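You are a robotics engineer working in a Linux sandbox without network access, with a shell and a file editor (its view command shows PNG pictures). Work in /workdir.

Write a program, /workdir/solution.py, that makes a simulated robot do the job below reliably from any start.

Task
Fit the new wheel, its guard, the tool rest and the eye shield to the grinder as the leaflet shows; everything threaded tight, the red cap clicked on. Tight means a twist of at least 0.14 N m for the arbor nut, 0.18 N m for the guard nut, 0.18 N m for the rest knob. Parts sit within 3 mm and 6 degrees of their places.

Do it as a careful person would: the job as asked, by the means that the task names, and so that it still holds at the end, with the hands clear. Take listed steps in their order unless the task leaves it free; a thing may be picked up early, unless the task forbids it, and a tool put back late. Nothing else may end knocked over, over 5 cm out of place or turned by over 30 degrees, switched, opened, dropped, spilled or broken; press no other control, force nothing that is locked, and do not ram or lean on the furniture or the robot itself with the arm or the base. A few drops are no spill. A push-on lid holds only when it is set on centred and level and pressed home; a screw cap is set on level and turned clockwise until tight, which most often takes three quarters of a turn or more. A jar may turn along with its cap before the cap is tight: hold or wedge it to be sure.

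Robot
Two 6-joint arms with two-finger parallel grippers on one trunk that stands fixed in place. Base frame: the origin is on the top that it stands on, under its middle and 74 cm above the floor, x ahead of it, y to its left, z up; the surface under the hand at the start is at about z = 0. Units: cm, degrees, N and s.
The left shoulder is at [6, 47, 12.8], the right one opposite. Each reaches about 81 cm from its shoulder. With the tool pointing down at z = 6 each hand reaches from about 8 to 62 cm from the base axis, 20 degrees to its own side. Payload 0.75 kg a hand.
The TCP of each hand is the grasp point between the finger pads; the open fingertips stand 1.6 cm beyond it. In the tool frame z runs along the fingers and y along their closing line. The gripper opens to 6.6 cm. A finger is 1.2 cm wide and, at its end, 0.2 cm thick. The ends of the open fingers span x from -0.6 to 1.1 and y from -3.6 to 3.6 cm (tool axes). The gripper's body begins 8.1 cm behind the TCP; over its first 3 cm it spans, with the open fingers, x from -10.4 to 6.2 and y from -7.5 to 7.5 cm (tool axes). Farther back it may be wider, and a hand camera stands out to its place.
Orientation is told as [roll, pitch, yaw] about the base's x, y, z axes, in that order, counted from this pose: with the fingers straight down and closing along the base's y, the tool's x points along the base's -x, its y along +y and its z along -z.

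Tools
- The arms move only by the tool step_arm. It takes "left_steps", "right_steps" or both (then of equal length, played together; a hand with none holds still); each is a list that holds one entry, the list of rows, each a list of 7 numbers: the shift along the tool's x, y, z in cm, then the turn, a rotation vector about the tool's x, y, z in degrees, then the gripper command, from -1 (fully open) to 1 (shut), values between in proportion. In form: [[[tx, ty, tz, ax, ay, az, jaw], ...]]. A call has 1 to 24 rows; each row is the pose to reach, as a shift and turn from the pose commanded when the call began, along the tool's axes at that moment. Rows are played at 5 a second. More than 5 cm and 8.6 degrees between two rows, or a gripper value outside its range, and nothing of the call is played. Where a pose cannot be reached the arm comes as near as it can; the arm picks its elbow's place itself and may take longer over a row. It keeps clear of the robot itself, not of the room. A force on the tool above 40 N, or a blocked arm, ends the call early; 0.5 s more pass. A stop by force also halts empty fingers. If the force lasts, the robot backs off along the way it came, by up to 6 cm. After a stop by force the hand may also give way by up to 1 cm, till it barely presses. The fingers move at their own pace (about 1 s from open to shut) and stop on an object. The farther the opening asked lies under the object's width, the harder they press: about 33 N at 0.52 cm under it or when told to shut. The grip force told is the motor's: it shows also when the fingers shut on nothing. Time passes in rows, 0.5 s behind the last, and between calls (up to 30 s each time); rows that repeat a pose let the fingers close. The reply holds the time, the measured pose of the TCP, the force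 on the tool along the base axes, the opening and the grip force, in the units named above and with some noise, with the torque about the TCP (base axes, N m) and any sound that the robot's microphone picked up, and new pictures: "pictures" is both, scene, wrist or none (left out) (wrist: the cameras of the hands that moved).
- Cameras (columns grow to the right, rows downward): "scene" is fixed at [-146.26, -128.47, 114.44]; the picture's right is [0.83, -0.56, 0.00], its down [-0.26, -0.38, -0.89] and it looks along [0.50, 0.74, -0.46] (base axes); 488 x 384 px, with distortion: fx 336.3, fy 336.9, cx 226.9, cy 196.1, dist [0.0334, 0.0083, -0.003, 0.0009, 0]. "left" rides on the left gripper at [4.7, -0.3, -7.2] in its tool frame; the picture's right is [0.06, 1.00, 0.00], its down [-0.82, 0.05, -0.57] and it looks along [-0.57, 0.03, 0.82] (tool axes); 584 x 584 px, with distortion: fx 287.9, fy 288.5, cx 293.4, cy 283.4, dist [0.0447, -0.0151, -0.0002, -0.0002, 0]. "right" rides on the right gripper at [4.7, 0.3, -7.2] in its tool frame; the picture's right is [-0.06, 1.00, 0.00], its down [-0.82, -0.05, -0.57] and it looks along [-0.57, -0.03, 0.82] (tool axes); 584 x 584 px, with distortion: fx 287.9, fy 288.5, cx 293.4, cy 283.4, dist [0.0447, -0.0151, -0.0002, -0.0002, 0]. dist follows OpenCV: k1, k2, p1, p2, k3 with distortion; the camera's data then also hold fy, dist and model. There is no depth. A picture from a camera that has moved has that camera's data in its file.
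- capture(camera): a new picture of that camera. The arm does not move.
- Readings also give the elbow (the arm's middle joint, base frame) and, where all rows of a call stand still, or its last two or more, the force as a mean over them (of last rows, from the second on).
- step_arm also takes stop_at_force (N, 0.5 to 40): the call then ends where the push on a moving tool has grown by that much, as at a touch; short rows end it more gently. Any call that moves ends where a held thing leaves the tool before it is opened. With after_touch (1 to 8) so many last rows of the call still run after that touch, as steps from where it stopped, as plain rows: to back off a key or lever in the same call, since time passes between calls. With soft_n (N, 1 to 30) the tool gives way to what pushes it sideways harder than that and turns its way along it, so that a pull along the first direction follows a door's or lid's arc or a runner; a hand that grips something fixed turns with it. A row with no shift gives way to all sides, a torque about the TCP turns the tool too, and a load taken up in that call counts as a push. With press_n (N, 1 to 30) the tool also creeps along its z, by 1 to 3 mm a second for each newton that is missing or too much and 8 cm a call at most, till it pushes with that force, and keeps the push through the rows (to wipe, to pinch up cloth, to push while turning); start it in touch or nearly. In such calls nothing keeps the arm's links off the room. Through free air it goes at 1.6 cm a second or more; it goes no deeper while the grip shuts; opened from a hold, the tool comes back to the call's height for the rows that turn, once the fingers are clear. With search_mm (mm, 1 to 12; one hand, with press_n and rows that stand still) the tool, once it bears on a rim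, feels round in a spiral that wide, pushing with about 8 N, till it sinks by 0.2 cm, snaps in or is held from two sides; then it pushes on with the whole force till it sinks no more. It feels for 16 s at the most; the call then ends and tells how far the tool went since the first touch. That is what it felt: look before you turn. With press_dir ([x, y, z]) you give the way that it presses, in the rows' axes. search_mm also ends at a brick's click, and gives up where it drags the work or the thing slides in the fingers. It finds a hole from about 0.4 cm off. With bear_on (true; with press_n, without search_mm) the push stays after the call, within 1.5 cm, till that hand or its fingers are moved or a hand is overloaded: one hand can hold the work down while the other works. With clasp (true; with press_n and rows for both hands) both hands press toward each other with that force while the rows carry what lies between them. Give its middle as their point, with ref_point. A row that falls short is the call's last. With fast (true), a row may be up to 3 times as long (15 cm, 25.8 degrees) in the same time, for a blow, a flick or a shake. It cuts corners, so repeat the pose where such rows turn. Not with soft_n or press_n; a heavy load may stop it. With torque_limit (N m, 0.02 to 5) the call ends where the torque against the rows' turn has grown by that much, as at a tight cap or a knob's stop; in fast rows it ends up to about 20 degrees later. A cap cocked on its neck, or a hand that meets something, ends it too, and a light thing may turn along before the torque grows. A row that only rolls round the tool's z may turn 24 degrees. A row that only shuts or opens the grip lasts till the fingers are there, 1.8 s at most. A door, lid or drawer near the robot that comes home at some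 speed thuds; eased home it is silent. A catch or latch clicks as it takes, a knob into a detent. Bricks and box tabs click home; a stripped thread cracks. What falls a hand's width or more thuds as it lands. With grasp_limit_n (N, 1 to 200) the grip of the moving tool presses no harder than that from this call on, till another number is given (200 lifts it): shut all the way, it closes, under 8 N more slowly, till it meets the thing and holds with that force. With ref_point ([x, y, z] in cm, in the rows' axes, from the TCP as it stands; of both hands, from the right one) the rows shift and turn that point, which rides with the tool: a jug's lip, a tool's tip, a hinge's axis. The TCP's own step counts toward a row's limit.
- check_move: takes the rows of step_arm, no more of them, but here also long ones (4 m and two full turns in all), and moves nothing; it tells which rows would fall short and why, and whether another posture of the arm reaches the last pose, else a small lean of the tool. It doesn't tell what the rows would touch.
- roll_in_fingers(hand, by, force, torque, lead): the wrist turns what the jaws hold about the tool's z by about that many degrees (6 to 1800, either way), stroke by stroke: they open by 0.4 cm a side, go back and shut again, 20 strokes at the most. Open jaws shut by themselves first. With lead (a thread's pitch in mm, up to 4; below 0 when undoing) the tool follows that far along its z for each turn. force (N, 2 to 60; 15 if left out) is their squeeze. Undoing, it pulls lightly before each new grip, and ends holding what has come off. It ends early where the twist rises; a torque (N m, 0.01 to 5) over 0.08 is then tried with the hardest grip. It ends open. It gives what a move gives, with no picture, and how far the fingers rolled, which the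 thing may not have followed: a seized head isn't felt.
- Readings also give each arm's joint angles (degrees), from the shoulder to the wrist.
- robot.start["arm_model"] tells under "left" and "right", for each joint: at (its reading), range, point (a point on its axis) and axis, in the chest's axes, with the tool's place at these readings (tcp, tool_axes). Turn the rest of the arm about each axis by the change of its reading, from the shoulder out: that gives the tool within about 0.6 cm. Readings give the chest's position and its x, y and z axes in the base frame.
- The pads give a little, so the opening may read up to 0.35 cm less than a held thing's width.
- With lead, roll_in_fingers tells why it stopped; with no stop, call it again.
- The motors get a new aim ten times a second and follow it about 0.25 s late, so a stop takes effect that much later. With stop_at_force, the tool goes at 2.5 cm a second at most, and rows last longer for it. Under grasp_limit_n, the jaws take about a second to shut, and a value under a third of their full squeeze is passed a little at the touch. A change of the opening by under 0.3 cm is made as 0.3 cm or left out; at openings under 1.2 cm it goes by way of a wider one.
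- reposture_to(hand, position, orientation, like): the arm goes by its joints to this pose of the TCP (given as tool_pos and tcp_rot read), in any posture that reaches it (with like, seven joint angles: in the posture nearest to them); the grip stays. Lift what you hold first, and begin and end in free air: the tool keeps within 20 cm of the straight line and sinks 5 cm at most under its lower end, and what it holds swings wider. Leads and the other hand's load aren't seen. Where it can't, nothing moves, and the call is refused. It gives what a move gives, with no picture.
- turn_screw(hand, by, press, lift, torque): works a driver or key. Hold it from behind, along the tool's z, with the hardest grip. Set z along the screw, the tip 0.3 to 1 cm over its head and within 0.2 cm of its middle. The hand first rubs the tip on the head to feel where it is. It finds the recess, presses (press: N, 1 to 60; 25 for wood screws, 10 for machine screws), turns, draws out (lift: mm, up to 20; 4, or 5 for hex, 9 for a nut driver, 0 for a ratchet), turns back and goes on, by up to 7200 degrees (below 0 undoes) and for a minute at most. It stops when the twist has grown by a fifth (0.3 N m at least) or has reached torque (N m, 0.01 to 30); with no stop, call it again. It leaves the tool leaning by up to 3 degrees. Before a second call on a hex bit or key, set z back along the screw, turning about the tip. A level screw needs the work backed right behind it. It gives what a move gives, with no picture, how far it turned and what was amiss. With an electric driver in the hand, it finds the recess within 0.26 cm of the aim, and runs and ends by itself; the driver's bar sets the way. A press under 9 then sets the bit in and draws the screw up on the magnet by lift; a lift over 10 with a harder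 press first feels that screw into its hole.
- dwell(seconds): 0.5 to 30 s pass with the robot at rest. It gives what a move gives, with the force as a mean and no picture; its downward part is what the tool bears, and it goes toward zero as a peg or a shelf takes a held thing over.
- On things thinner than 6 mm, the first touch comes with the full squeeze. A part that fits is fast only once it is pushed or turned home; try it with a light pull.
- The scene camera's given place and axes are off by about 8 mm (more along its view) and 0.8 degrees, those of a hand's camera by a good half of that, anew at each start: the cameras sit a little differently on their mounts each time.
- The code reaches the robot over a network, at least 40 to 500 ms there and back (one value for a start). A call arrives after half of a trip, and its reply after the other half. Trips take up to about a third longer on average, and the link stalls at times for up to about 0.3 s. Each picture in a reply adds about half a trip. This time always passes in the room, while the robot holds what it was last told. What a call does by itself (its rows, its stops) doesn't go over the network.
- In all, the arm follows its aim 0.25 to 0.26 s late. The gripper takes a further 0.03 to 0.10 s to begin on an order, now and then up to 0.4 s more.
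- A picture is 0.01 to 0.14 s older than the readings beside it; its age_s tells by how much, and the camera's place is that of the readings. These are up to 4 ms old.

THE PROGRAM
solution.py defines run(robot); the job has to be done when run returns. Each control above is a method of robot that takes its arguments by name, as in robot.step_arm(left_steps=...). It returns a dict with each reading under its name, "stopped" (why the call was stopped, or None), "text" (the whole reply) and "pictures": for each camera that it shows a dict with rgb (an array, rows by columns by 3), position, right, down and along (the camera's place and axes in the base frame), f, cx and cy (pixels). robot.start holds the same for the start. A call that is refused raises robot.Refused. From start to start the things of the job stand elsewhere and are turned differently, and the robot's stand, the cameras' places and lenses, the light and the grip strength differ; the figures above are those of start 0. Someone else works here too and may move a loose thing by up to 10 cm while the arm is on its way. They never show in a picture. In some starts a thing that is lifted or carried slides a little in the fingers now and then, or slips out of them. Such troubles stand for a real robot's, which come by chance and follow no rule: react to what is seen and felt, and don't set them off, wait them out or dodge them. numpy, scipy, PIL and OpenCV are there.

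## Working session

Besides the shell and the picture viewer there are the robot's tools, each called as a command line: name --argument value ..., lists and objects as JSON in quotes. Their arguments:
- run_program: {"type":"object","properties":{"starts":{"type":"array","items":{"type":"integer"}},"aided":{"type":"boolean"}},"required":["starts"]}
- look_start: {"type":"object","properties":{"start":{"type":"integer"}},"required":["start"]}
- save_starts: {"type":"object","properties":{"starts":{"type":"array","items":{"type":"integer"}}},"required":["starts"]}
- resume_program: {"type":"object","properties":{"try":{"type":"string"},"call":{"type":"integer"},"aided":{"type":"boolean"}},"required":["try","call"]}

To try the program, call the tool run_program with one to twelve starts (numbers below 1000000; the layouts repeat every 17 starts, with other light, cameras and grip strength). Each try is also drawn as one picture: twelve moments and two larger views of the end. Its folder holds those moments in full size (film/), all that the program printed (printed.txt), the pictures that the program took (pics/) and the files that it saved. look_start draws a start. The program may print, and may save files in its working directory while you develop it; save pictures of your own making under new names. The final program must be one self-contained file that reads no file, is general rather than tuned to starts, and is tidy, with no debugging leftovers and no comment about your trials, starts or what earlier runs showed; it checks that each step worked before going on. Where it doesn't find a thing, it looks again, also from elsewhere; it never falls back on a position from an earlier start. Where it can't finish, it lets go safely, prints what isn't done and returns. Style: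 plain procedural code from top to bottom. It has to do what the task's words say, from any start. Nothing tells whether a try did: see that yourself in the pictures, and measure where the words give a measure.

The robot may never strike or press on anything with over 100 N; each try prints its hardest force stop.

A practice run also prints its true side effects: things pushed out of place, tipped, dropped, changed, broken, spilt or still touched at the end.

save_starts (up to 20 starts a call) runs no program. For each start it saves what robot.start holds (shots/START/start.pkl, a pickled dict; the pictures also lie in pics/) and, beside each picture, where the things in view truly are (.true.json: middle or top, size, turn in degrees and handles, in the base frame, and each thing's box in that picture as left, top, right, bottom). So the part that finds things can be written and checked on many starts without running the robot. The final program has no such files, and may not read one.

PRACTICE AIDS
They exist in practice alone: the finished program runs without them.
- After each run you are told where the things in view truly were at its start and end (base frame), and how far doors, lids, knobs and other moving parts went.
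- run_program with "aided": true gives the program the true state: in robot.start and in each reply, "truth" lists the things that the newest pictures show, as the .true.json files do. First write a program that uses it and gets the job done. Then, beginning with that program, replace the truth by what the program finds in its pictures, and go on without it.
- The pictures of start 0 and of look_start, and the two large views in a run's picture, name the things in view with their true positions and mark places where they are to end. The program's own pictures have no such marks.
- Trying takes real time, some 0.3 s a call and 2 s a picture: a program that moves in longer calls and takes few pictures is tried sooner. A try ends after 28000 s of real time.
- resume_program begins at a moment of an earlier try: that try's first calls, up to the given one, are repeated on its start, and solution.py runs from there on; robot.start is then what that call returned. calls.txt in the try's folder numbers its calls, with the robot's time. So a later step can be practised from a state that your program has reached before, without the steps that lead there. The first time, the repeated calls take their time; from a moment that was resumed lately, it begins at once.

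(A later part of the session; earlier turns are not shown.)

run_program --starts '[1037,1038,1039,1040,1041,1042,1045,1048,1052,1053,1057,1062]'

```text
start 1037: the program ran to its end; ended at 2284 s after 715 calls; force stops 0; side effects: none; picture: runs/026_start1037/film.png
truly, at the start (base frame, cm): guard back middle [43.6, 15.4, 0.7], turned -164.0 degrees; shaft collar middle [40.6, 32.4, 0.5], turned -14.0 degrees; wheel flange middle [62.3, 29.7, 0.4], turned -133.0 degrees; wheel flange middle [26.5, -2.1, 0.4], turned -116.0 degrees; wheel bush middle [29.3, -15.0, 0.8], turned 111.0 degrees; new grinding wheel middle [25.9, 23.5, 3.8], turned -127.0 degrees; guard sleeve middle [14.5, -16.2, 2.3], turned -147.0 degrees; guard sleeve middle [41.0, -34.6, 2.3], turned 60.0 degrees; guard sleeve middle [19.5, -25.2, 2.3], turned -26.0 degrees; guard hood middle [44.9, -22.1, 3.1], turned -91.0 degrees; tool rest middle [22.8, -15.1, 2.6], turned -92.0 degrees; spark guard middle [42.5, -40.0, 2.1], turned 72.0 degrees; eye shield middle [26.8, 44.2, 2.4], turned 16.0 degrees; arbor nut middle [49.9, 1.3, 0.6], turned -168.0 degrees; guard nut middle [27.8, -22.1, 0.8], turned 156.0 degrees; guard nut middle [26.2, 5.5, 0.8], turned -110.0 degrees
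truly, at the end (base frame, cm): guard back middle [42.2, -2.1, 13.2], turned -90.0 degrees; wheel flange middle [40.3, -2.0, 16.7], turned 169.0 degrees; new grinding wheel middle [40.2, -2.1, 15.5], turned -45.0 degrees; guard sleeve middle [36.9, -9.3, 15.0], turned 117.0 degrees; guard sleeve middle [36.8, 5.3, 15.0], turned -131.0 degrees; guard hood middle [42.2, -1.9, 15.9], turned -90.0 degrees; tool rest middle [31.7, -6.0, 15.1], turned -88.0 degrees; spark guard middle [33.2, 3.5, 14.6], turned -90.0 degrees; eye shield middle [30.1, 2.3, 15.7], turned -90.0 degrees; guard nut middle [36.9, -9.3, 18.4], turned -79.0 degrees; guard nut middle [36.9, 5.3, 18.4], turned -26.0 degrees; guard nut middle [48.4, -2.0, 18.4], turned 62.0 degrees; rest knob middle [30.9, -7.4, 14.5], turned -43.0 degrees; post cap middle [32.5, 4.2, 18.8], turned 158.0 degrees; peg board middle [36.8, -39.5, 1.4], turned -90.0 degrees; wheel block middle [25.9, 23.5, 1.5], turned -127.0 degrees
All parts are fitted.

start 1038: the program ran to its end; ended at 2426 s after 693 calls; force stops 1, the hardest at 40 N; side effects: none; picture: runs/026_start1038/film.png
truly, at the start (base frame, cm): motor bearing middle [21.0, 16.9, 0.6], turned -34.0 degrees; guard back middle [54.8, -9.0, 0.7], turned 126.0 degrees; wheel flange middle [32.1, 3.6, 0.4], turned 97.0 degrees; wheel flange middle [34.3, 15.6, 0.4], turned -145.0 degrees; wheel bush middle [23.3, -20.7, 0.8], turned 78.0 degrees; new grinding wheel middle [49.3, 13.2, 3.8], turned -113.0 degrees; guard sleeve middle [43.5, -71.1, 2.3], turned -9.0 degrees; guard sleeve middle [20.7, -56.3, 2.3], turned -179.0 degrees; guard sleeve middle [28.2, -45.9, 2.3], turned 173.0 degrees; guard hood middle [45.7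, -43.5, 3.1], turned -90.0 degrees; tool rest middle [8.0, -33.1, 2.6], turned -176.0 degrees; spark guard middle [29.9, -62.3, 2.1], turned 146.0 degrees; eye shield middle [17.7, -12.7, 2.4], turned -26.0 degrees; arbor nut middle [25.2, -32.6, 0.6], turned -69.0 degrees; guard nut middle [32.9, -43.2, 0.8], turned -89.0 degrees; rest knob middle [20.9, -38.5, 1.3], turned 129.0 degrees
truly, at the end (base frame, cm): guard back middle [42.2, -22.1, 13.2], turned -90.0 degrees; wheel flange middle [40.2, -22.0, 16.7], turned 180.0 degrees; new grinding wheel middle [40.2, -22.0, 15.5], turned -100.0 degrees; guard sleeve middle [36.9, -14.7, 15.0], turned 37.0 degrees; guard sleeve middle [36.9, -29.3, 15.0], turned -96.0 degrees; guard hood middle [42.1, -22.0, 15.9], turned -90.0 degrees; tool rest middle [31.7, -26.0, 15.1], turned -89.0 degrees; spark guard middle [33.2, -16.5, 14.6], turned -90.0 degrees; eye shield middle [30.1, -17.7, 15.7], turned -90.0 degrees; guard nut middle [48.4, -22.0, 18.4], turned 28.0 degrees; guard nut middle [36.9, -29.3, 18.4], turned -48.0 degrees; guard nut middle [36.9, -14.6, 18.4], turned 109.0 degrees; rest knob middle [30.9, -27.4, 14.5], turned 49.0 degrees; post cap middle [32.5, -15.8, 18.8], turned 104.0 degrees; swivel head middle [40.0, 49.5, 3.3], turned -90.0 degrees; fork side middle [28.3, 59.7, 0.4], turned -90.0 degrees
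All parts are fitted.

start 1039: the program ran to its end; ended at 2142 s after 671 calls; force stops 1, the hardest at 40 N; side effects: none; picture: runs/026_start1039/film.png
truly, at the start (base frame, cm): motor bearing middle [22.1, 38.1, 0.6], turned 20.0 degrees; guard back middle [38.2, 23.5, 0.7], turned -90.0 degrees; wheel flange middle [46.1, 50.4, 0.4], turned 73.0 degrees; wheel flange middle [20.8, 23.0, 0.4], turned -117.0 degrees; wheel bush middle [44.4, 7.9, 0.8], turned 132.0 degrees; new grinding wheel middle [32.2, 39.4, 3.8], turned -79.0 degrees; guard sleeve middle [29.9, -26.6, 2.3], turned -136.0 degrees; guard hood middle [36.7, -15.2, 3.1], turned -92.0 degrees; tool rest middle [41.5, -41.2, 2.6], turned -93.0 degrees; spark guard middle [20.6, 0.9, 2.1], turned -15.0 degrees; eye shield middle [56.4, 27.2, 2.4], turned 17.0 degrees; arbor nut middle [50.6, 6.0, 0.6], turned -43.0 degrees; guard nut middle [25.1, -6.1, 0.8], turned 72.0 degrees; guard nut middle [16.7, -15.8, 0.8], turned 23.0 degrees; post cap middle [20.0, -5.1, 0.7], turned 11.0 degrees; wheel block middle [32.2, 39.4, 1.5], turned -79.0 degrees
truly, at the end (base frame, cm): new grinding wheel middle [35.2, 3.0, 15.5], turned -32.0 degrees; guard hood middle [37.2, 3.0, 15.9], turned -90.0 degrees; tool rest middle [26.7, -1.0, 15.1], turned -90.0 degrees; eye shield middle [25.2, 7.2, 15.7], turned -90.0 degrees; wheel block middle [32.1, 39.3, 1.5], turned -79.0 degrees; peg board middle [31.8, -34.5, 1.4], turned -90.0 degrees; swivel head middle [35.0, 74.4, 3.3], turned -90.0 degrees; wheel end leaflet middle [58.9, -26.0, 13.3], turned -90.0 degrees
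All parts are fitted.

start 1040: the program ran to its end; ended at 2270 s after 686 calls; force stops 1, the hardest at 40 N; side effects: none; picture: runs/026_start1040/film.png
truly, at the start (base frame, cm): motor bearing middle [16.4, 9.9, 0.6], turned -94.0 degrees; guard back middle [40.7, 17.5, 0.7], turned -125.0 degrees; shaft collar middle [24.9, -8.3, 0.5], turned -87.0 degrees; wheel flange middle [23.7, 16.8, 0.4], turned 15.0 degrees; wheel flange middle [4.1, 15.4, 0.4], turned 25.0 degrees; new grinding wheel middle [52.1, 36.1, 3.8], turned -102.0 degrees; guard sleeve middle [23.7, -36.9, 2.3], turned 81.0 degrees; guard sleeve middle [39.4, -45.9, 3.5], turned 52.0 degrees; guard sleeve middle [33.9, -48.0, 2.3], turned -64.0 degrees; guard hood middle [44.9, -23.0, 3.1], turned -89.0 degrees; tool rest middle [25.7, -21.7, 2.6], turned 107.0 degrees; spark guard middle [27.4, -51.9, 2.1], turned -154.0 degrees; eye shield middle [20.8, 33.0, 2.4], turned 31.0 degrees; guard nut middle [30.7, -13.6, 0.8], turned -11.0 degrees; guard nut middle [31.8, -32.3, 0.8], turned -54.0 degrees; guard nut middle [51.1, -37.3, 0.8], turned 163.0 degrees
truly, at the end (base frame, cm): guard back middle [42.1, -2.1, 13.2], turned -90.0 degrees; new grinding wheel middle [40.3, -2.0, 15.5], turned -138.0 degrees; guard sleeve middle [48.4, -2.0, 15.0], turned 27.0 degrees; guard sleeve middle [36.8, 5.3, 15.0], turned -41.0 degrees; guard hood middle [42.2, -2.0, 15.9], turned -90.0 degrees; tool rest middle [31.7, -6.0, 15.1], turned -90.0 degrees; spark guard middle [33.2, 3.5, 14.6], turned -90.0 degrees; eye shield middle [30.1, 2.3, 15.7], turned -91.0 degrees; guard nut middle [36.9, -9.3, 18.4], turned 80.0 degrees; guard nut middle [36.9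, 5.4, 18.4], turned -40.0 degrees; rest knob middle [30.9, -7.4, 14.5], turned 140.0 degrees; post cap middle [32.5, 4.2, 18.8], turned -130.0 degrees; peg board middle [40.4, -40.6, 1.4], turned -109.0 degrees; wheel block middle [52.0, 36.1, 1.5], turned -102.0 degrees; swivel head middle [40.0, 69.5, 3.3], turned -90.0 degrees
All parts are fitted.

start 1041: the program ran to its end; ended at 2237 s after 736 calls; force stops 0; side effects: none; picture: runs/026_start1041/film.png
truly, at the start (base frame, cm): motor bearing middle [15.1, -3.0, 0.6], turned 95.0 degrees; guard back middle [55.5, 17.5, 0.7], turned -82.0 degrees; shaft collar middle [27.2, -19.0, 0.5], turned 71.0 degrees; wheel flange middle [37.2, 8.8, 0.4], turned 42.0 degrees; wheel flange middle [29.3, 5.2, 0.4], turned -18.0 degrees; new grinding wheel middle [33.4, 25.6, 3.8], turned -57.0 degrees; guard sleeve middle [32.5, -17.2, 2.3], turned 92.0 degrees; guard sleeve middle [39.8, -50.4, 2.3], turned 16.0 degrees; guard sleeve middle [35.7, -22.1, 2.3], turned -134.0 degrees; guard hood middle [45.7, -23.5, 3.1], turned -90.0 degrees; tool rest middle [25.9, -27.6, 2.6], turned 23.0 degrees; spark guard middle [28.9, -11.7, 2.1], turned -118.0 degrees; eye shield middle [8.2, 26.7, 2.4], turned 125.0 degrees; arbor nut middle [20.7, 19.1, 0.6], turned -70.0 degrees; guard nut middle [15.5, -33.7, 0.8], turned 103.0 degrees; guard nut middle [47.1, -35.4, 0.8], turned -138.0 degrees
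truly, at the end (base frame, cm): guard back middle [42.1, -2.0, 13.2], turned -90.0 degrees; wheel flange middle [40.3, -2.0, 16.7], turned 19.0 degrees; new grinding wheel middle [40.3, -2.0, 15.5], turned 131.0 degrees; guard sleeve middle [36.9, 5.4, 15.0], turned 49.0 degrees; guard sleeve middle [48.4, -1.9, 15.0], turned -19.0 degrees; guard hood middle [42.2, -1.9, 15.9], turned -90.0 degrees; tool rest middle [31.7, -6.0, 15.1], turned -92.0 degrees; spark guard middle [33.2, 3.5, 14.6], turned -90.0 degrees; eye shield middle [30.1, 2.3, 15.7], turned -90.0 degrees; guard nut middle [48.4, -2.0, 18.4], turned 91.0 degrees; guard nut middle [36.9, -9.3, 18.4], turned 93.0 degrees; guard nut middle [36.9, 5.4, 18.4], turned -77.0 degrees; post cap middle [32.5, 4.2, 18.8], turned -41.0 degrees; peg board middle [36.8, -39.5, 1.4], turned -90.0 degrees; wheel block middle [33.4, 25.6, 1.5], turned -57.0 degrees; swivel head middle [40.0, 69.5, 3.3], turned -90.0 degrees
All parts are fitted.

start 1042: the program ran to its end; ended at 2133 s after 695 calls; force stops 0; side effects: none; picture: runs/026_start1042/film.png
truly, at the start (base frame, cm): guard back middle [47.5, 24.5, 0.7], turned -5.0 degrees; shaft collar middle [47.3, 11.6, 0.5], turned 35.0 degrees; wheel flange middle [25.0, 19.9, 0.4], turned 146.0 degrees; wheel flange middle [33.4, 17.9, 0.4], turned -3.0 degrees; wheel bush middle [26.6, 5.8, 0.8], turned -100.0 degrees; new grinding wheel middle [45.2, 42.5, 3.8], turned -86.0 degrees; guard sleeve middle [27.1, -21.1, 2.3], turned -5.0 degrees; guard sleeve middle [25.6, -38.5, 2.3], turned -131.0 degrees; guard sleeve middle [24.3, -24.2, 2.3], turned 106.0 degrees; guard hood middle [38.2, -16.6, 3.1], turned -97.0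 degrees; tool rest middle [12.9, -27.1, 2.6], turned -62.0 degrees; spark guard middle [19.7, -18.2, 2.1], turned 142.0 degrees; eye shield middle [23.2, 39.9, 2.4], turned -56.0 degrees; arbor nut middle [24.0, -6.2, 0.6], turned 67.0 degrees; guard nut middle [39.7, 12.0, 0.8], turned -47.0 degrees; guard nut middle [21.6, 12.6, 0.8], turned 0.0 degrees
truly, at the end (base frame, cm): guard back middle [37.2, 3.0, 13.2], turned -90.0 degrees; wheel flange middle [35.3, 3.0, 16.7], turned 69.0 degrees; new grinding wheel middle [35.2, 2.9, 15.5], turned -48.0 degrees; guard sleeve middle [31.9, 10.4, 15.0], turned 130.0 degrees; guard hood middle [37.2, 3.0, 15.9], turned -90.0 degrees; tool rest middle [26.6, -1.0, 15.1], turned -88.0 degrees; spark guard middle [28.2, 8.5, 14.6], turned -89.0 degrees; eye shield middle [25.1, 7.3, 15.7], turned -91.0 degrees; guard nut middle [31.9, -4.3, 18.4], turned 51.0 degrees; guard nut middle [31.9, 10.3, 18.4], turned 4.0 degrees; guard nut middle [43.4, 3.0, 18.4], turned 35.0 degrees; rest knob middle [25.9, -2.4, 14.5], turned -43.0 degrees; post cap middle [27.5, 9.2, 18.8], turned 100.0 degrees; peg board middle [31.8, -34.5, 1.4], turned -90.0 degrees; wheel block middle [45.3, 42.5, 1.5], turned -86.0 degrees; swivel head middle [35.0, 74.4, 3.3], turned -90.0 degrees
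All parts are fitted.

start 1045: the program ran to its end; ended at 2176 s after 716 calls; force stops 0; side effects: none; picture: runs/026_start1045/film.png
truly, at the start (base frame, cm): guard back middle [52.5, 13.1, 0.7], turned -1.0 degrees; wheel flange middle [36.3, 15.8, 0.4], turned -177.0 degrees; new grinding wheel middle [45.2, 37.2, 3.8], turned -112.0 degrees; guard sleeve middle [23.3, -36.4, 2.3], turned -104.0 degrees; guard sleeve middle [42.9, -50.3, 2.3], turned 55.0 degrees; guard sleeve middle [45.2, -45.9, 2.3], turned -48.0 degrees; guard hood middle [43.0, -21.7, 3.1], turned 99.0 degrees; tool rest middle [26.0, -20.0, 2.6], turned -3.0 degrees; spark guard middle [17.9, -36.0, 2.1], turned 172.0 degrees; eye shield middle [19.6, 7.1, 2.4], turned -167.0 degrees; arbor nut middle [34.1, 25.4, 0.6], turned -33.0 degrees; guard nut middle [22.1, -4.2, 0.8], turned -69.0 degrees; guard nut middle [27.3, -7.8, 0.8], turned 74.0 degrees; rest knob middle [49.3, -39.5, 1.3], turned -35.0 degrees; peg board middle [36.8, -39.5, 1.4], turned -90.0 degrees; wheel block middle [45.2, 37.2, 1.5], turned -112.0 degrees
truly, at the end (base frame, cm): guard back middle [42.2, -2.0, 13.2], turned -90.0 degrees; new grinding wheel middle [40.3, -2.1, 15.5], turned 78.0 degrees; guard sleeve middle [36.9, -9.4, 15.0], turned 161.0 degrees; guard sleeve middle [36.9, 5.4, 15.0], turned 47.0 degrees; guard sleeve middle [48.4, -2.0, 15.0], turned 118.0 degrees; guard hood middle [42.1, -2.1, 15.9], turned -90.0 degrees; tool rest middle [31.7, -6.0, 15.1], turned -89.0 degrees; spark guard middle [33.2, 3.5, 14.6], turned -90.0 degrees; eye shield middle [30.1, 2.3, 15.7], turned -91.0 degrees; guard nut middle [36.9, 5.3, 18.4], turned -59.0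 degrees; guard nut middle [48.4, -2.0, 18.4], turned -123.0 degrees; guard nut middle [36.9, -9.3, 18.4], turned 45.0 degrees; rest knob middle [30.9, -7.4, 14.5], turned 53.0 degrees; post cap middle [32.5, 4.2, 18.8], turned 65.0 degrees; peg board middle [36.8, -39.5, 1.4], turned -90.0 degrees; swivel head middle [40.0, 69.4, 3.3], turned -90.0 degrees
All parts are fitted.

start 1048: the program ran to its end; ended at 2323 s after 704 calls; force stops 0; side effects: none; picture: runs/026_start1048/film.png
truly, at the start (base frame, cm): guard back middle [39.3, 15.7, 0.7], turned -83.0 degrees; wheel flange middle [23.1, 26.1, 0.4], turned -36.0 degrees; new grinding wheel middle [33.2, 31.6, 3.8], turned -124.0 degrees; guard sleeve middle [33.3, -55.7, 2.3], turned 42.0 degrees; guard sleeve middle [40.8, -49.6, 2.3], turned -80.0 degrees; guard sleeve middle [43.0, -43.7, 2.3], turned -37.0 degrees; guard hood middle [40.7, -28.5, 3.1], turned -90.0 degrees; tool rest middle [20.9, -37.4, 2.6], turned -81.0 degrees; spark guard middle [23.4, -52.4, 2.1], turned 165.0 degrees; eye shield middle [-0.3, 12.7, 2.4], turned -121.0 degrees; arbor nut middle [20.7, -5.7, 0.6], turned -8.0 degrees; guard nut middle [32.7, 3.0, 0.8], turned 92.0 degrees; rest knob middle [20.3, -15.9, 1.3], turned -75.0 degrees; post cap middle [20.2, 34.2, 0.7], turned 85.0 degrees; wheel block middle [33.2, 31.6, 1.5], turned -124.0 degrees; swivel head middle [35.0, 64.5, 3.3], turned -90.0 degrees
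truly, at the end (base frame, cm): guard back middle [37.2, -7.0, 13.2], turned -90.0 degrees; new grinding wheel middle [35.3, -7.1, 15.5], turned -162.0 degrees; guard sleeve middle [31.9, 0.4, 15.0], turned 101.0 degrees; guard sleeve middle [31.9, -14.3, 15.0], turned -16.0 degrees; guard hood middle [37.2, -7.0, 15.9], turned -90.0 degrees; tool rest middle [26.7, -11.0, 15.1], turned -92.0 degrees; spark guard middle [28.2, -1.5, 14.6], turned -90.0 degrees; eye shield middle [25.1, -2.7, 15.7], turned -91.0 degrees; guard nut middle [31.9, 0.4, 18.4], turned 162.0 degrees; guard nut middle [43.4, -7.0, 18.4], turned -42.0 degrees; guard nut middle [31.9, -14.3, 18.4], turned -149.0 degrees; rest knob middle [25.9, -12.4, 14.5], turned 12.0 degrees; post cap middle [27.5, -0.8, 18.8], turned -82.0 degrees; peg board middle [37.0, -44.7, 1.4], turned -79.0 degrees; wheel block middle [33.2, 31.5, 1.5], turned -124.0 degrees; swivel head middle [35.0, 64.5, 3.3], turned -90.0 degrees
All parts are fitted.

start 1052: the program ran to its end; ended at 2337 s after 712 calls; force stops 1, the hardest at 40 N; side effects: none; picture: runs/026_start1052/film.png
truly, at the start (base frame, cm): motor bearing middle [35.7, 25.2, 0.6], turned 110.0 degrees; guard back middle [52.6, 18.9, 0.7], turned -158.0 degrees; shaft collar middle [22.1, -13.6, 0.5], turned 162.0 degrees; wheel bush middle [34.5, 12.1, 0.8], turned 178.0 degrees; new grinding wheel middle [28.1, 27.3, 3.8], turned -92.0 degrees; guard sleeve middle [20.8, -7.3, 2.3], turned 105.0 degrees; guard sleeve middle [36.6, -49.1, 2.3], turned -153.0 degrees; guard sleeve middle [44.8, -35.2, 2.3], turned -93.0 degrees; guard hood middle [44.1, -20.4, 3.1], turned -90.0 degrees; tool rest middle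 [46.8, -46.9, 2.6], turned 66.0 degrees; spark guard middle [16.1, -8.4, 2.1], turned 104.0 degrees; eye shield middle [3.5, 19.5, 2.4], turned -94.0 degrees; guard nut middle [28.5, -37.3, 0.8], turned 20.0 degrees; rest knob middle [26.8, -5.5, 1.3], turned -19.0 degrees; post cap middle [51.3, 41.8, 0.7], turned 123.0 degrees; peg board middle [36.8, -39.5, 1.4], turned -90.0 degrees
truly, at the end (base frame, cm): guard back middle [42.2, -2.0, 13.2], turned -90.0 degrees; new grinding wheel middle [40.2, -2.0, 15.5], turned -21.0 degrees; guard sleeve middle [36.9, 5.4, 15.0], turned 140.0 degrees; guard hood middle [42.2, -1.9, 15.9], turned -90.0 degrees; tool rest middle [31.6, -6.0, 15.1], turned -90.0 degrees; spark guard middle [33.2, 3.5, 14.6], turned -91.0 degrees; eye shield middle [30.1, 2.3, 15.7], turned -90.0 degrees; guard nut middle [36.9, -9.3, 18.4], turned -73.0 degrees; guard nut middle [36.9, 5.4, 18.4], turned 39.0 degrees; rest knob middle [30.9, -7.4, 14.5], turned 0.0 degrees; post cap middle [32.5, 4.2, 18.8], turned 62.0 degrees; peg board middle [36.8, -39.5, 1.4], turned -90.0 degrees; wheel block middle [28.1, 27.3, 1.5], turned -92.0 degrees; swivel head middle [40.0, 69.5, 3.3], turned -90.0 degrees
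All parts are fitted.

start 1053: the program ran to its end; ended at 2429 s after 742 calls; force stops 0; side effects: none; picture: runs/026_start1053/film.png
truly, at the start (base frame, cm): motor bearing middle [13.4, -13.3, 0.6], turned 128.0 degrees; guard back middle [56.2, 12.7, 0.7], turned -88.0 degrees; shaft collar middle [28.3, -11.3, 0.5], turned 50.0 degrees; wheel flange middle [55.2, 29.0, 0.4], turned -58.0 degrees; wheel flange middle [26.7, 39.1, 0.4], turned -97.0 degrees; new grinding wheel middle [36.2, 35.2, 3.8], turned -85.0 degrees; guard sleeve middle [48.1, -9.4, 2.3], turned 84.0 degrees; guard sleeve middle [36.3, -47.1, 2.3], turned -40.0 degrees; guard sleeve middle [18.2, -33.1, 2.3], turned -78.0 degrees; guard hood middle [45.2, -21.8, 3.1], turned -89.0 degrees; tool rest middle [6.7, -28.6, 2.6], turned 5.0 degrees; spark guard middle [25.8, -3.6, 2.1], turned -82.0 degrees; eye shield middle [21.6, 30.6, 2.4], turned -41.0 degrees; arbor nut middle [28.4, 19.3, 0.6], turned -65.0 degrees; guard nut middle [23.5, -29.0, 0.8], turned -111.0 degrees; guard nut middle [31.2, 7.4, 0.8], turned 50.0 degrees
truly, at the end (base frame, cm): guard back middle [42.1, -2.0, 13.2], turned -90.0 degrees; wheel flange middle [40.3, -1.9, 16.7], turned -38.0 degrees; new grinding wheel middle [40.3, -2.0, 15.5], turned -86.0 degrees; guard sleeve middle [36.9, -9.3, 15.0], turned 38.0 degrees; guard sleeve middle [48.4, -2.0, 15.0], turned -65.0 degrees; guard sleeve middle [36.9, 5.4, 15.0], turned 51.0 degrees; guard hood middle [42.2, -1.9, 15.9], turned -90.0 degrees; tool rest middle [31.7, -6.0, 15.1], turned -89.0 degrees; spark guard middle [33.2, 3.5, 14.6], turned -90.0 degrees; eye shield middle [30.1, 2.3, 15.7], turned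 -90.0 degrees; guard nut middle [48.4, -2.0, 18.4], turned -126.0 degrees; guard nut middle [36.9, -9.3, 18.4], turned 172.0 degrees; guard nut middle [36.9, 5.4, 18.4], turned 38.0 degrees; rest knob middle [30.9, -7.4, 14.5], turned 52.0 degrees; post cap middle [32.5, 4.2, 18.8], turned 76.0 degrees; wheel block middle [36.2, 35.2, 1.5], turned -86.0 degrees
All parts are fitted.

start 1057: the program ran to its end; ended at 2387 s after 731 calls; force stops 0; side effects: none; picture: runs/026_start1057/film.png
truly, at the start (base frame, cm): motor bearing middle [16.4, 9.9, 0.6], turned -94.0 degrees; guard back middle [40.7, 17.5, 0.7], turned -125.0 degrees; shaft collar middle [24.9, -8.3, 0.5], turned -87.0 degrees; wheel flange middle [23.7, 16.8, 0.4], turned 15.0 degrees; wheel flange middle [4.1, 15.4, 0.4], turned 25.0 degrees; wheel bush middle [16.3, -7.1, 0.8], turned -154.0 degrees; new grinding wheel middle [52.1, 36.1, 3.8], turned -102.0 degrees; guard sleeve middle [23.7, -36.9, 2.3], turned 81.0 degrees; guard sleeve middle [39.4, -45.9, 3.5], turned 52.0 degrees; guard sleeve middle [33.9, -48.0, 2.3], turned -64.0 degrees; guard hood middle [44.9, -23.0, 3.1], turned -89.0 degrees; tool rest middle [25.7, -21.7, 2.6], turned 107.0 degrees; spark guard middle [27.4, -51.9, 2.1], turned -154.0 degrees; eye shield middle [20.8, 33.0, 2.4], turned 31.0 degrees; guard nut middle [30.7, -13.6, 0.8], turned -11.0 degrees; guard nut middle [31.8, -32.3, 0.8], turned -54.0 degrees
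truly, at the end (base frame, cm): guard back middle [42.2, -2.0, 13.2], turned -90.0 degrees; new grinding wheel middle [40.3, -2.0, 15.5], turned -137.0 degrees; guard sleeve middle [36.9, 5.4, 15.0], turned 4.0 degrees; guard sleeve middle [48.4, -2.0, 15.0], turned -113.0 degrees; guard hood middle [42.1, -2.0, 15.9], turned -90.0 degrees; tool rest middle [31.6, -6.0, 15.1], turned -89.0 degrees; spark guard middle [33.2, 3.5, 14.6], turned -91.0 degrees; eye shield middle [30.2, 2.3, 15.7], turned -90.0 degrees; guard nut middle [36.9, 5.4, 18.4], turned 95.0 degrees; guard nut middle [36.9, -9.3, 18.4], turned 74.0 degrees; post cap middle [32.5, 4.2, 18.8], turned -130.0 degrees; peg board middle [40.4, -40.6, 1.4], turned -109.0 degrees; wheel block middle [52.1, 36.1, 1.5], turned -102.0 degrees; swivel head middle [40.0, 69.5, 3.3], turned -90.0 degrees
All parts are fitted.

start 1062: the program ran to its end; ended at 2260 s after 690 calls; force stops 0; side effects: none; picture: runs/026_start1062/film.png
truly, at the start (base frame, cm): motor bearing middle [26.4, 11.4, 0.6], turned -1.0 degrees; guard back middle [52.5, 13.2, 0.7], turned -1.0 degrees; wheel flange middle [15.0, 16.7, 0.4], turned -46.0 degrees; wheel flange middle [36.3, 15.8, 0.4], turned -177.0 degrees; wheel bush middle [16.7, -18.2, 0.8], turned -85.0 degrees; new grinding wheel middle [45.2, 37.2, 3.8], turned -112.0 degrees; guard sleeve middle [23.3, -36.4, 2.3], turned -104.0 degrees; guard sleeve middle [42.9, -50.3, 2.3], turned 55.0 degrees; guard hood middle [43.0, -21.7, 3.1], turned 99.0 degrees; tool rest middle [26.0, -20.0, 2.6], turned -3.0 degrees; spark guard middle [17.9, -36.0, 2.1], turned 172.0 degrees; eye shield middle [19.6, 7.1, 2.4], turned -167.0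 degrees; arbor nut middle [34.1, 25.4, 0.6], turned -33.0 degrees; guard nut middle [22.1, -4.2, 0.8], turned -69.0 degrees; guard nut middle [27.4, -7.8, 0.8], turned 74.0 degrees; guard nut middle [16.3, -2.8, 0.8], turned -87.0 degrees
truly, at the end (base frame, cm): guard back middle [42.1, -2.0, 13.2], turned -90.0 degrees; new grinding wheel middle [40.4, -2.1, 15.5], turned 83.0 degrees; guard sleeve middle [36.9, 5.4, 15.0], turned 48.0 degrees; guard sleeve middle [48.4, -1.9, 15.0], turned 116.0 degrees; guard hood middle [42.1, -2.0, 15.9], turned -90.0 degrees; tool rest middle [31.7, -6.0, 15.1], turned -89.0 degrees; spark guard middle [33.2, 3.5, 14.6], turned -90.0 degrees; eye shield middle [30.1, 2.3, 15.7], turned -90.0 degrees; guard nut middle [36.9, 5.4, 18.4], turned -55.0 degrees; guard nut middle [48.4, -2.0, 18.4], turned -128.0 degrees; guard nut middle [36.9, -9.3, 18.4], turned 48.0 degrees; rest knob middle [30.9, -7.4, 14.5], turned 49.0 degrees; post cap middle [32.5, 4.2, 18.8], turned 65.0 degrees; peg board middle [36.8, -39.5, 1.4], turned -90.0 degrees; swivel head middle [40.0, 69.5, 3.3], turned -90.0 degrees
All parts are fitted.
```

```bash
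cd /workdir && ls && ls runs | tail -15 && python dev/audit.py 026
```

```text
__pycache__
dev
pics
runs
shots
solution.py
src
start0
025_start1023
025_start1026
025_start1027
026_start1037
026_start1038
026_start1039
026_start1040
026_start1041
026_start1042
026_start1045
026_start1048
026_start1052
026_start1053
026_start1057
026_start1062
## 026_start1037 layout 0 ['END 20 [] 3416']
   2 collar  raised
   3 flange  down-
   4 bush  down-
   5 wheel x2 staged close0.36 close0.38 close0.34
   9 sleeve x2 down- down- down- down-
   11 hood  close0.35
   16 knob x2 search0.77 search0.71
   17 spark guard x2 staged
## 026_start1038 layout 1 ['END 20 [] 3335']
   5 wheel x2 staged
   12 guard nut x2 LOST@307 search0.7 search0.8 !force@329
   14 guard nut x4 staged cost15.07 search0.77 search0.8 staged cost9.93 search0.84 search0.76 staged search0.7 search0.93
## 026_start1039 layout 2 ['END 20 [] 3242']
   0 bearing  down-
   2 collar  raised
   5 wheel x2 LOST@134 search0.76 search
   7 arbor nut x2 LOST@187 search0.9 search0.87
   13 guard nut  !force@403 down-
   17 spark guard x2 staged
   tail 0 search0.77 search0.81
## 026_start1040 layout 3 ['END 20 [] 3524']
   1 guard back  down-
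   5 wheel x2 staged close0.38
   7 arbor nut  !force@201
   9 sleeve  down-
   11 hood  close0.39 close0.29
   17 spark guard x2 staged
## 026_start1041 layout 4 ['END 20 [] 3446']
   1 guard back  down-
   2 collar  raised
   3 flange  down-
   4 bush  down-
   5 wheel x2 staged close0.35
   8 sleeve  down-
   9 sleeve  down-
   16 knob x2 staged cost9.36
   17 spark guard x2 staged
## 026_start1042 layout 5 ['END 20 [] 3410']
   1 guard back  down-
   2 collar  raised
   9 sleeve  down-
   10 sleeve  down-
   17 spark guard x2 staged
## 026_start1045 layout 8 ['END 20 [] 3354']
   2 collar  raised
   3 flange  down-
   5 wheel x2 staged cost8.01
   12 guard nut  down-
   17 spark guard x2 staged
   19 cap x2 staged cost7.39
## 026_start1048 layout 11 ['END 20 [] 3550']
   2 collar  raised
   4 bush  down-
   5 wheel x2 staged
   17 spark guard x2 staged
## 026_start1052 layout 15 ['END 20 [] 3544']
   2 collar  raised
   4 bush  down-
   5 wheel  cost7.85
   6 flange x3 LOST@151 search0.88 search0.82 !force@167 search0.88 search0.82
   7 arbor nut  down- LOST@215 down-
   17 spark guard x2 staged
## 026_start1053 layout 16 ['END 20 [] 3761']
   1 guard back x2 close0.11 search0.77
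   5 wheel x2 staged
   6 flange  down-
   11 hood x2 close0.39 close0.35
   17 spark guard x2 staged
## 026_start1057 layout 3 ['END 20 [] 3701']
   1 guard back  down- down- down-
   2 collar  raised
   5 wheel x2 staged close0.39
   6 flange  down-
   9 sleeve  down- down- down- down-
   11 hood  close0.39
   17 spark guard x3 staged LOST@638 search0.76 search0.61 staged
## 026_start1062 layout 8 ['END 20 [] 3366']
   4 bush  down-
   5 wheel x2 staged cost8.03
   10 sleeve  down- down-
   17 spark guard x2 staged
   19 cap x2 staged cost7.39
```

```bash
cd /workdir && ls runs/026_start1039 && tail -80 runs/026_start1039/out.txt | cut -c1-220
```

```text
after0.pkl
after1.pkl
after10.pkl
after11.pkl
after12.pkl
after13.pkl
after14.pkl
after15.pkl
after16.pkl
after17.pkl
after18.pkl
after19.pkl
after2.pkl
after3.pkl
after4.pkl
after5.pkl
after6.pkl
after7.pkl
after8.pkl
after9.pkl
aim028.pkl
aim031.pkl
aim033.pkl
aim036.pkl
aim039.pkl
aim056.pkl
aim059.pkl
aim077.pkl
aim080.pkl
aim097.pkl
aim100.pkl
aim119.pkl
aim122.pkl
aim153.pkl
aim156.pkl
aim171.pkl
aim174.pkl
aim208.pkl
aim211.pkl
aim256.pkl
aim259.pkl
aim277.pkl
aim280.pkl
aim297.pkl
aim300.pkl
aim319.pkl
aim322.pkl
aim325.pkl
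aim327.pkl
aim341.pkl
aim344.pkl
aim401.pkl
aim404.pkl
aim406.pkl
aim409.pkl
aim458.pkl
aim461.pkl
aim518.pkl
aim521.pkl
aim523.pkl
aim538.pkl
aim541.pkl
aim608.pkl
aim610.pkl
aim613.pkl
aim615.pkl
aim632.pkl
aim635.pkl
aim637.pkl
aim656.pkl
calls.pkl
calls.txt
end.pkl
film
film.png
out.txt
pick018.pkl
pick019.pkl
pick047.pkl
pick048.pkl
pick068.pkl
pick069.pkl
pick088.pkl
pick089.pkl
pick110.pkl
pick111.pkl
pick129.pkl
pick130.pkl
pick144.pkl
pick145.pkl
pick162.pkl
pick163.pkl
pick181.pkl
pick182.pkl
pick199.pkl
pick200.pkl
pick247.pkl
pick248.pkl
pick268.pkl
pick269.pkl
pick288.pkl
pick289.pkl
pick310.pkl
pick311.pkl
pick332.pkl
pick333.pkl
pick392.pkl
pick393.pkl
pick449.pkl
pick450.pkl
pick509.pkl
pick510.pkl
pick529.pkl
pick530.pkl
pick586.pkl
pick587.pkl
pick599.pkl
pick600.pkl
pick623.pkl
pick624.pkl
pick646.pkl
pick647.pkl
pics
printed.txt
scene138.pkl
scene141.pkl
scene193.pkl
scene196.pkl
scene667.pkl
scene670.pkl
search138.pkl
search141.pkl
search193.pkl
search196.pkl
search667.pkl
search670.pkl
seen043.pkl
seen065.pkl
seen085.pkl
seen106.pkl
seen125.pkl
seen159.pkl
seen178.pkl
seen215.pkl
seen225.pkl
seen234.pkl
seen236.pkl
seen265.pkl
seen285.pkl
seen307.pkl
seen329.pkl
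seen347.pkl
seen357.pkl
seen365.pkl
seen373.pkl
seen381.pkl
seen383.pkl
seen413.pkl
seen422.pkl
seen431.pkl
seen440.pkl
seen465.pkl
seen474.pkl
seen483.pkl
seen492.pkl
seen494.pkl
seen503.pkl
seen526.pkl
seen545.pkl
seen554.pkl
seen563.pkl
seen572.pkl
seen574.pkl
seen620.pkl
seen642.pkl
seen662.pkl
solution.py
state.pkl
survey.pkl
579  turned 15 0.12 31 22 0.31 HALT F [-2.9 -3.7 -1.3] T [-0.03 -0.13 -0.4 ] w 2.85 g 31.1 true 
581 STEP 16 knob 2924
581 ===== spark guard 6.89 left -30.0 [19.38  0.5  -0.  ] l0.0 y75 True 2927 139
586   close 0.79 0.47 [19.32  0.56 -0.  ] l0.0 y75 true 
587   close 0.67 0.4 [19.31  0.56 -0.  ] l0.0 y75 true 
589   near [ 0.    0.12 -0.01] F [ 0.  -1.5  3.2] T [0.15 0.03 0.05] w 2.03 g 0.1
591 picked F [-0.3  1.1 -4.2] T [-0.16 -0.04 -0.08] w 0.2 g 30.8 [-0.09 -0.   -0.11] rot [-0.1 -0.3 -0.1]
595   put [-0.05 -0.06 -0.01] F [ 1.1 -0.6  6.8] T [ 0.08  0.14 -0.19] w 0.2 g 31.1
596 ===== spark guard 0.83 left 10.0 [13.98  7.93  0.  ] l0.0 y-60  2967 141
599   close 0.58 0.84 [14.19  7.84 -0.  ] l0.0 y-65 true 
600   close 0.57 0.89 [14.2   7.85 -0.  ] l0.0 y-64 true 
602   near [ 0.07  0.1  -0.03] F [ 1.5 -2.   2.5] T [ 0.18 -0.04 -0.07] w 2.07 g 0.0
604 picked F [ 0.1 -0.5 -5.1] T [-0.17 -0.04  0.  ] w 0.2 g 30.8 [-0.04 -0.   -0.08] rot [-0.   0.1 -0.2]
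608    fits [0.51, 0.59, 0.59, 0.58]
608 measured 0.59 [ 0.15  0.16  0.08  0.89  0.07 -4.33] [27.15  9.5  20.31] l1.2 y-4 true 
608 aim [0.09 0.06 7.71] rot [ 1.2  0.4 -4.5] F [ 3.8 -6.3  3.6] T [0.14 0.12 0.  ] w 0.2 g 31.4
610    fits [0.56, 0.56, 0.56, 0.57]
610 measured 0.56 [-0.01  0.03  0.02  0.16  0.11 -0.05] [27.08  9.57 20.58] l0.3 y-0 true 
610 aim [0.02 0.13 7.98] rot [ 0.2  0.3 -0.3] F [ 4.9 -9.   3.4] T [ 0.13  0.12 -0.03] w 0.2 g 31.2
610   floor 0.0
611   sink 19.5 [0.02 0.02 6.96] rot [0.1 0.2 0.1] F [ 4.7 -8.2  2.5] T [0.07 0.1  0.03] w 0.2 g 31.4
612   sink 18.45 [0.01 0.11 5.89] rot [-0.1 -0.2  0.2] F [ 3.3 -4.  -0.5] T [-0.14 -0.03  0.  ] w 0.2 g 31.4
613    fits [0.59, 0.6, 0.6, 0.6]
613 measured 0.59 [-0.01  0.01 -0.01 -0.55 -0.42 -0.1 ] [27.08  9.56 18.46] l0.8 y0 true 
614   sink 17.6 [-0.03 -0.02  4.66] rot [ 0.4  0.2 -0. ] F [ 1.2 -1.9  2.5] T [0.12 0.14 0.  ] w 0.2 g 31.2
615    fits [0.61, 0.6, 0.61, 0.6]
615 measured 0.61 [ 0.01 -0.04  0.01  0.08  0.14  0.17] [27.01  9.41 17.27] l0.6 y0 true 
616   sink 15.07 [ 0.03 -0.01  2.35] rot [ 0.1  0.2 -0. ] F [ 2.9 -5.9  1.6] T [ 0.1   0.05 -0.03] w 0.2 g 30.8
617   sink 12.9 [-0.06 -0.04  0.38] rot [-0.3 -0.2 -0.2] F [ 1.1 -1.9  0.5] T [-0.1  -0.07  0.02] w 0.2 g 30.7
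618   sink 12.5 [-0.   -0.11 -0.02] rot [-0.2 -0.2  0.2] F [ 0.3 -3.5 14.4] T [0.34 0.21 0.03] w 0.2 g 30.5
618 down True
620    fits [0.65, 0.67, 0.66]
620 seen 0.65 [-0.03 -0.04 -0.02] rot [ 0.5 -0.4  0. ] true 
620 STEP 17 spark guard 3039
620 ===== eye shield 0.19 left 0.0 [53.43 28.96 -0.  ] l0.0 y107  3039 147
623   close 0.8 0.37 [53.44 28.93  0.  ] l0.0 y107 true 
624   close 0.72 0.56 [53.46 28.93  0.  ] l0.0 y107 true 
626   near [-0.03  0.06 -0.26] F [0.3 0.3 2.1] T [ 0.03  0.17 -0.03] w 3.47 g 0.0
628 picked F [-1.6  0.9 -4.6] T [-0.06 -0.16  0.02] w 1.68 g 31.0 [-0.01  0.   -0.28] rot [ 0.3 -0.1  0.3]
632    fits [0.5, 0.7, 0.7, 0.71]
632 measured 0.7 [-0.04  0.01  0.15  2.13  0.78  2.47] [26.98  9.47 20.69] l2.4 y2 true 
632 aim [-0.08  0.03  7.29] rot [2.3 0.7 2.3] F [ 5.1 -7.4  4.3] T [ 0.17  0.06 -0.01] w 1.68 g 31.2
632   floor 0.0
633   sink 19.5 [-0.07 -0.    6.12] rot [-0.   0.  -0.1] F [ 4.3 -8.   3.4] T [ 0.17 -0.01 -0.01] w 1.68 g 30.5
634   sink 18.45 [0.03 0.14 5.14] rot [ 0.  -0.2 -0.1] F [ 1.9 -3.3 -0.9] T [-0.13 -0.1  -0.01] w 1.68 g 31.4
635    fits [0.73, 0.71, 0.71, 0.71]
635 measured 0.73 [-0.02 -0.   -0.02  0.03  0.23 -0.17] [27.06  9.55 18.54] l0.0 y-0 true 
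636   sink 17.6 [-0.02 -0.02  4.15] rot [-0.3  0.   0.1] F [ 4.1 -6.   3. ] T [ 0.1   0.11 -0.02] w 1.68 g 31.0
637    fits [0.74, 0.74, 0.74, 0.74]
637 measured 0.74 [ 0.01  0.   -0.02  0.32  0.01  0.11] [27.03  9.44 17.52] l0.1 y0 true 
638   sink 15.32 [-0.03 -0.01  1.79] rot [-0.   0.1  0.1] F [ 3.7 -5.9  2.3] T [ 0.11  0.11 -0.03] w 1.68 g 31.3
639   sink 13.7 [-0.01 -0.03  0.18] rot [-0.3 -0.1  0.1] F [ 2.9 -5.7  1.5] T [0.13 0.13 0.03] w 1.68 g 31.3
640   sink 13.3 [ 0.03 -0.06  0.03] rot [-0.4 -0.2  0. ] F [-1.8  2.1  0. ] T [-0.14 -0.05  0.  ] w 1.68 g 31.0
640 down True
642    fits [0.77, 0.77, 0.78]
642 seen 0.77 [ 0.02 -0.05  0.05] rot [ 0.4 -0.8  0.3] true 
642 STEP 18 eye shield 3118
642 ===== cap 1.14 right 30.0 [19.55 -5.07 -0.  ] l0.0 y108  3120 152
646   close 0.91 0.67 [19.5  -4.83 -0.  ] l0.0 y108 true 
647   close 0.87 0.78 [19.48 -4.78  0.  ] l0.0 y108 true 
649   near [ 0.02  0.01 -0.02] F [-2.1 -5.6  2.1] T [-0.1   0.13  0.1 ] w 3.51 g 0.1
651 picked F [-0.7  0.  -5.2] T [ 0.09 -0.07 -0.11] w 1.6 g 31.1 [ 0.08  0.   -0.08] rot [ 0.  -0.1  0.1]
656    fits [0.84, 0.84, 0.84, 0.84]
656 measured 0.84 [-0.04 -0.13  0.17 -0.09 -0.08 -0.  ] [26.81  9.6  20.63] l0.1 y72 true 
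656 aim [-0.25  0.16  2.43] rot [-0.  -0.1  0.2] F [ 5.8 13.7  3.9] T [-0.18  0.1   0.03] w 1.6 g 31.0
657   sink 19.5 [-0.04 -0.06  1.42] rot [ 0.  -0.1 -0. ] F [ 5.1 13.4  4.7] T [-0.21  0.05  0.02] w 1.6 g 30.8
658   sink 18.6 [-0.03 -0.09  0.7 ] rot [ 0.6 -0.2 -0. ] F [ 4.6 12.2  3.1] T [ 0.21 -0.04 -0.02] w 1.6 g 30.8
658   cap true 
659   sink 18.15 [-0.04  0.03  0.13] rot [ 0.3 -0.3  0.1] F [1.  0.9 6.8] T [-0.1   0.1   0.05] w 1.6 g 30.9
659   cap true 
660   ! step_arm {'heard': 'snap'}
660   sink 17.75 [-0.02  0.1   0.04] rot [0.8 0.  0.1] F [ 2.3  4.6 14.2] T [-0.27  0.15  0.02] w 1.6 g 31.4
660   cap true 
660 down True
662    fits [0.79, 0.77, 0.78]
662 seen 0.79 [0.02 0.03 0.04] rot [-0.8  0.1  0. ] true 
662 STEP 19 cap 3189
667 search block [31.73 39.58  0.  ] 3 [(0.77, '[31.72 39.49 -0.  ] l0.0 y-0'), (0.35, '[31.42 40.38  0.  ] l0.0 y0'), (0.31, '[32.27 40.84  3.49] l123.2 y160')] true 
670 search block [31.72 39.49  1.11] 3 [(0.81, '[31.75 39.49 -0.  ] l0.0 y0'), (0.22, '[32.86 40.07  3.57] l128.5 y118'), (0.21, '[30.65 40.25  3.31] l127.3 y-101')] true 
671 END 20 [] 3242
```

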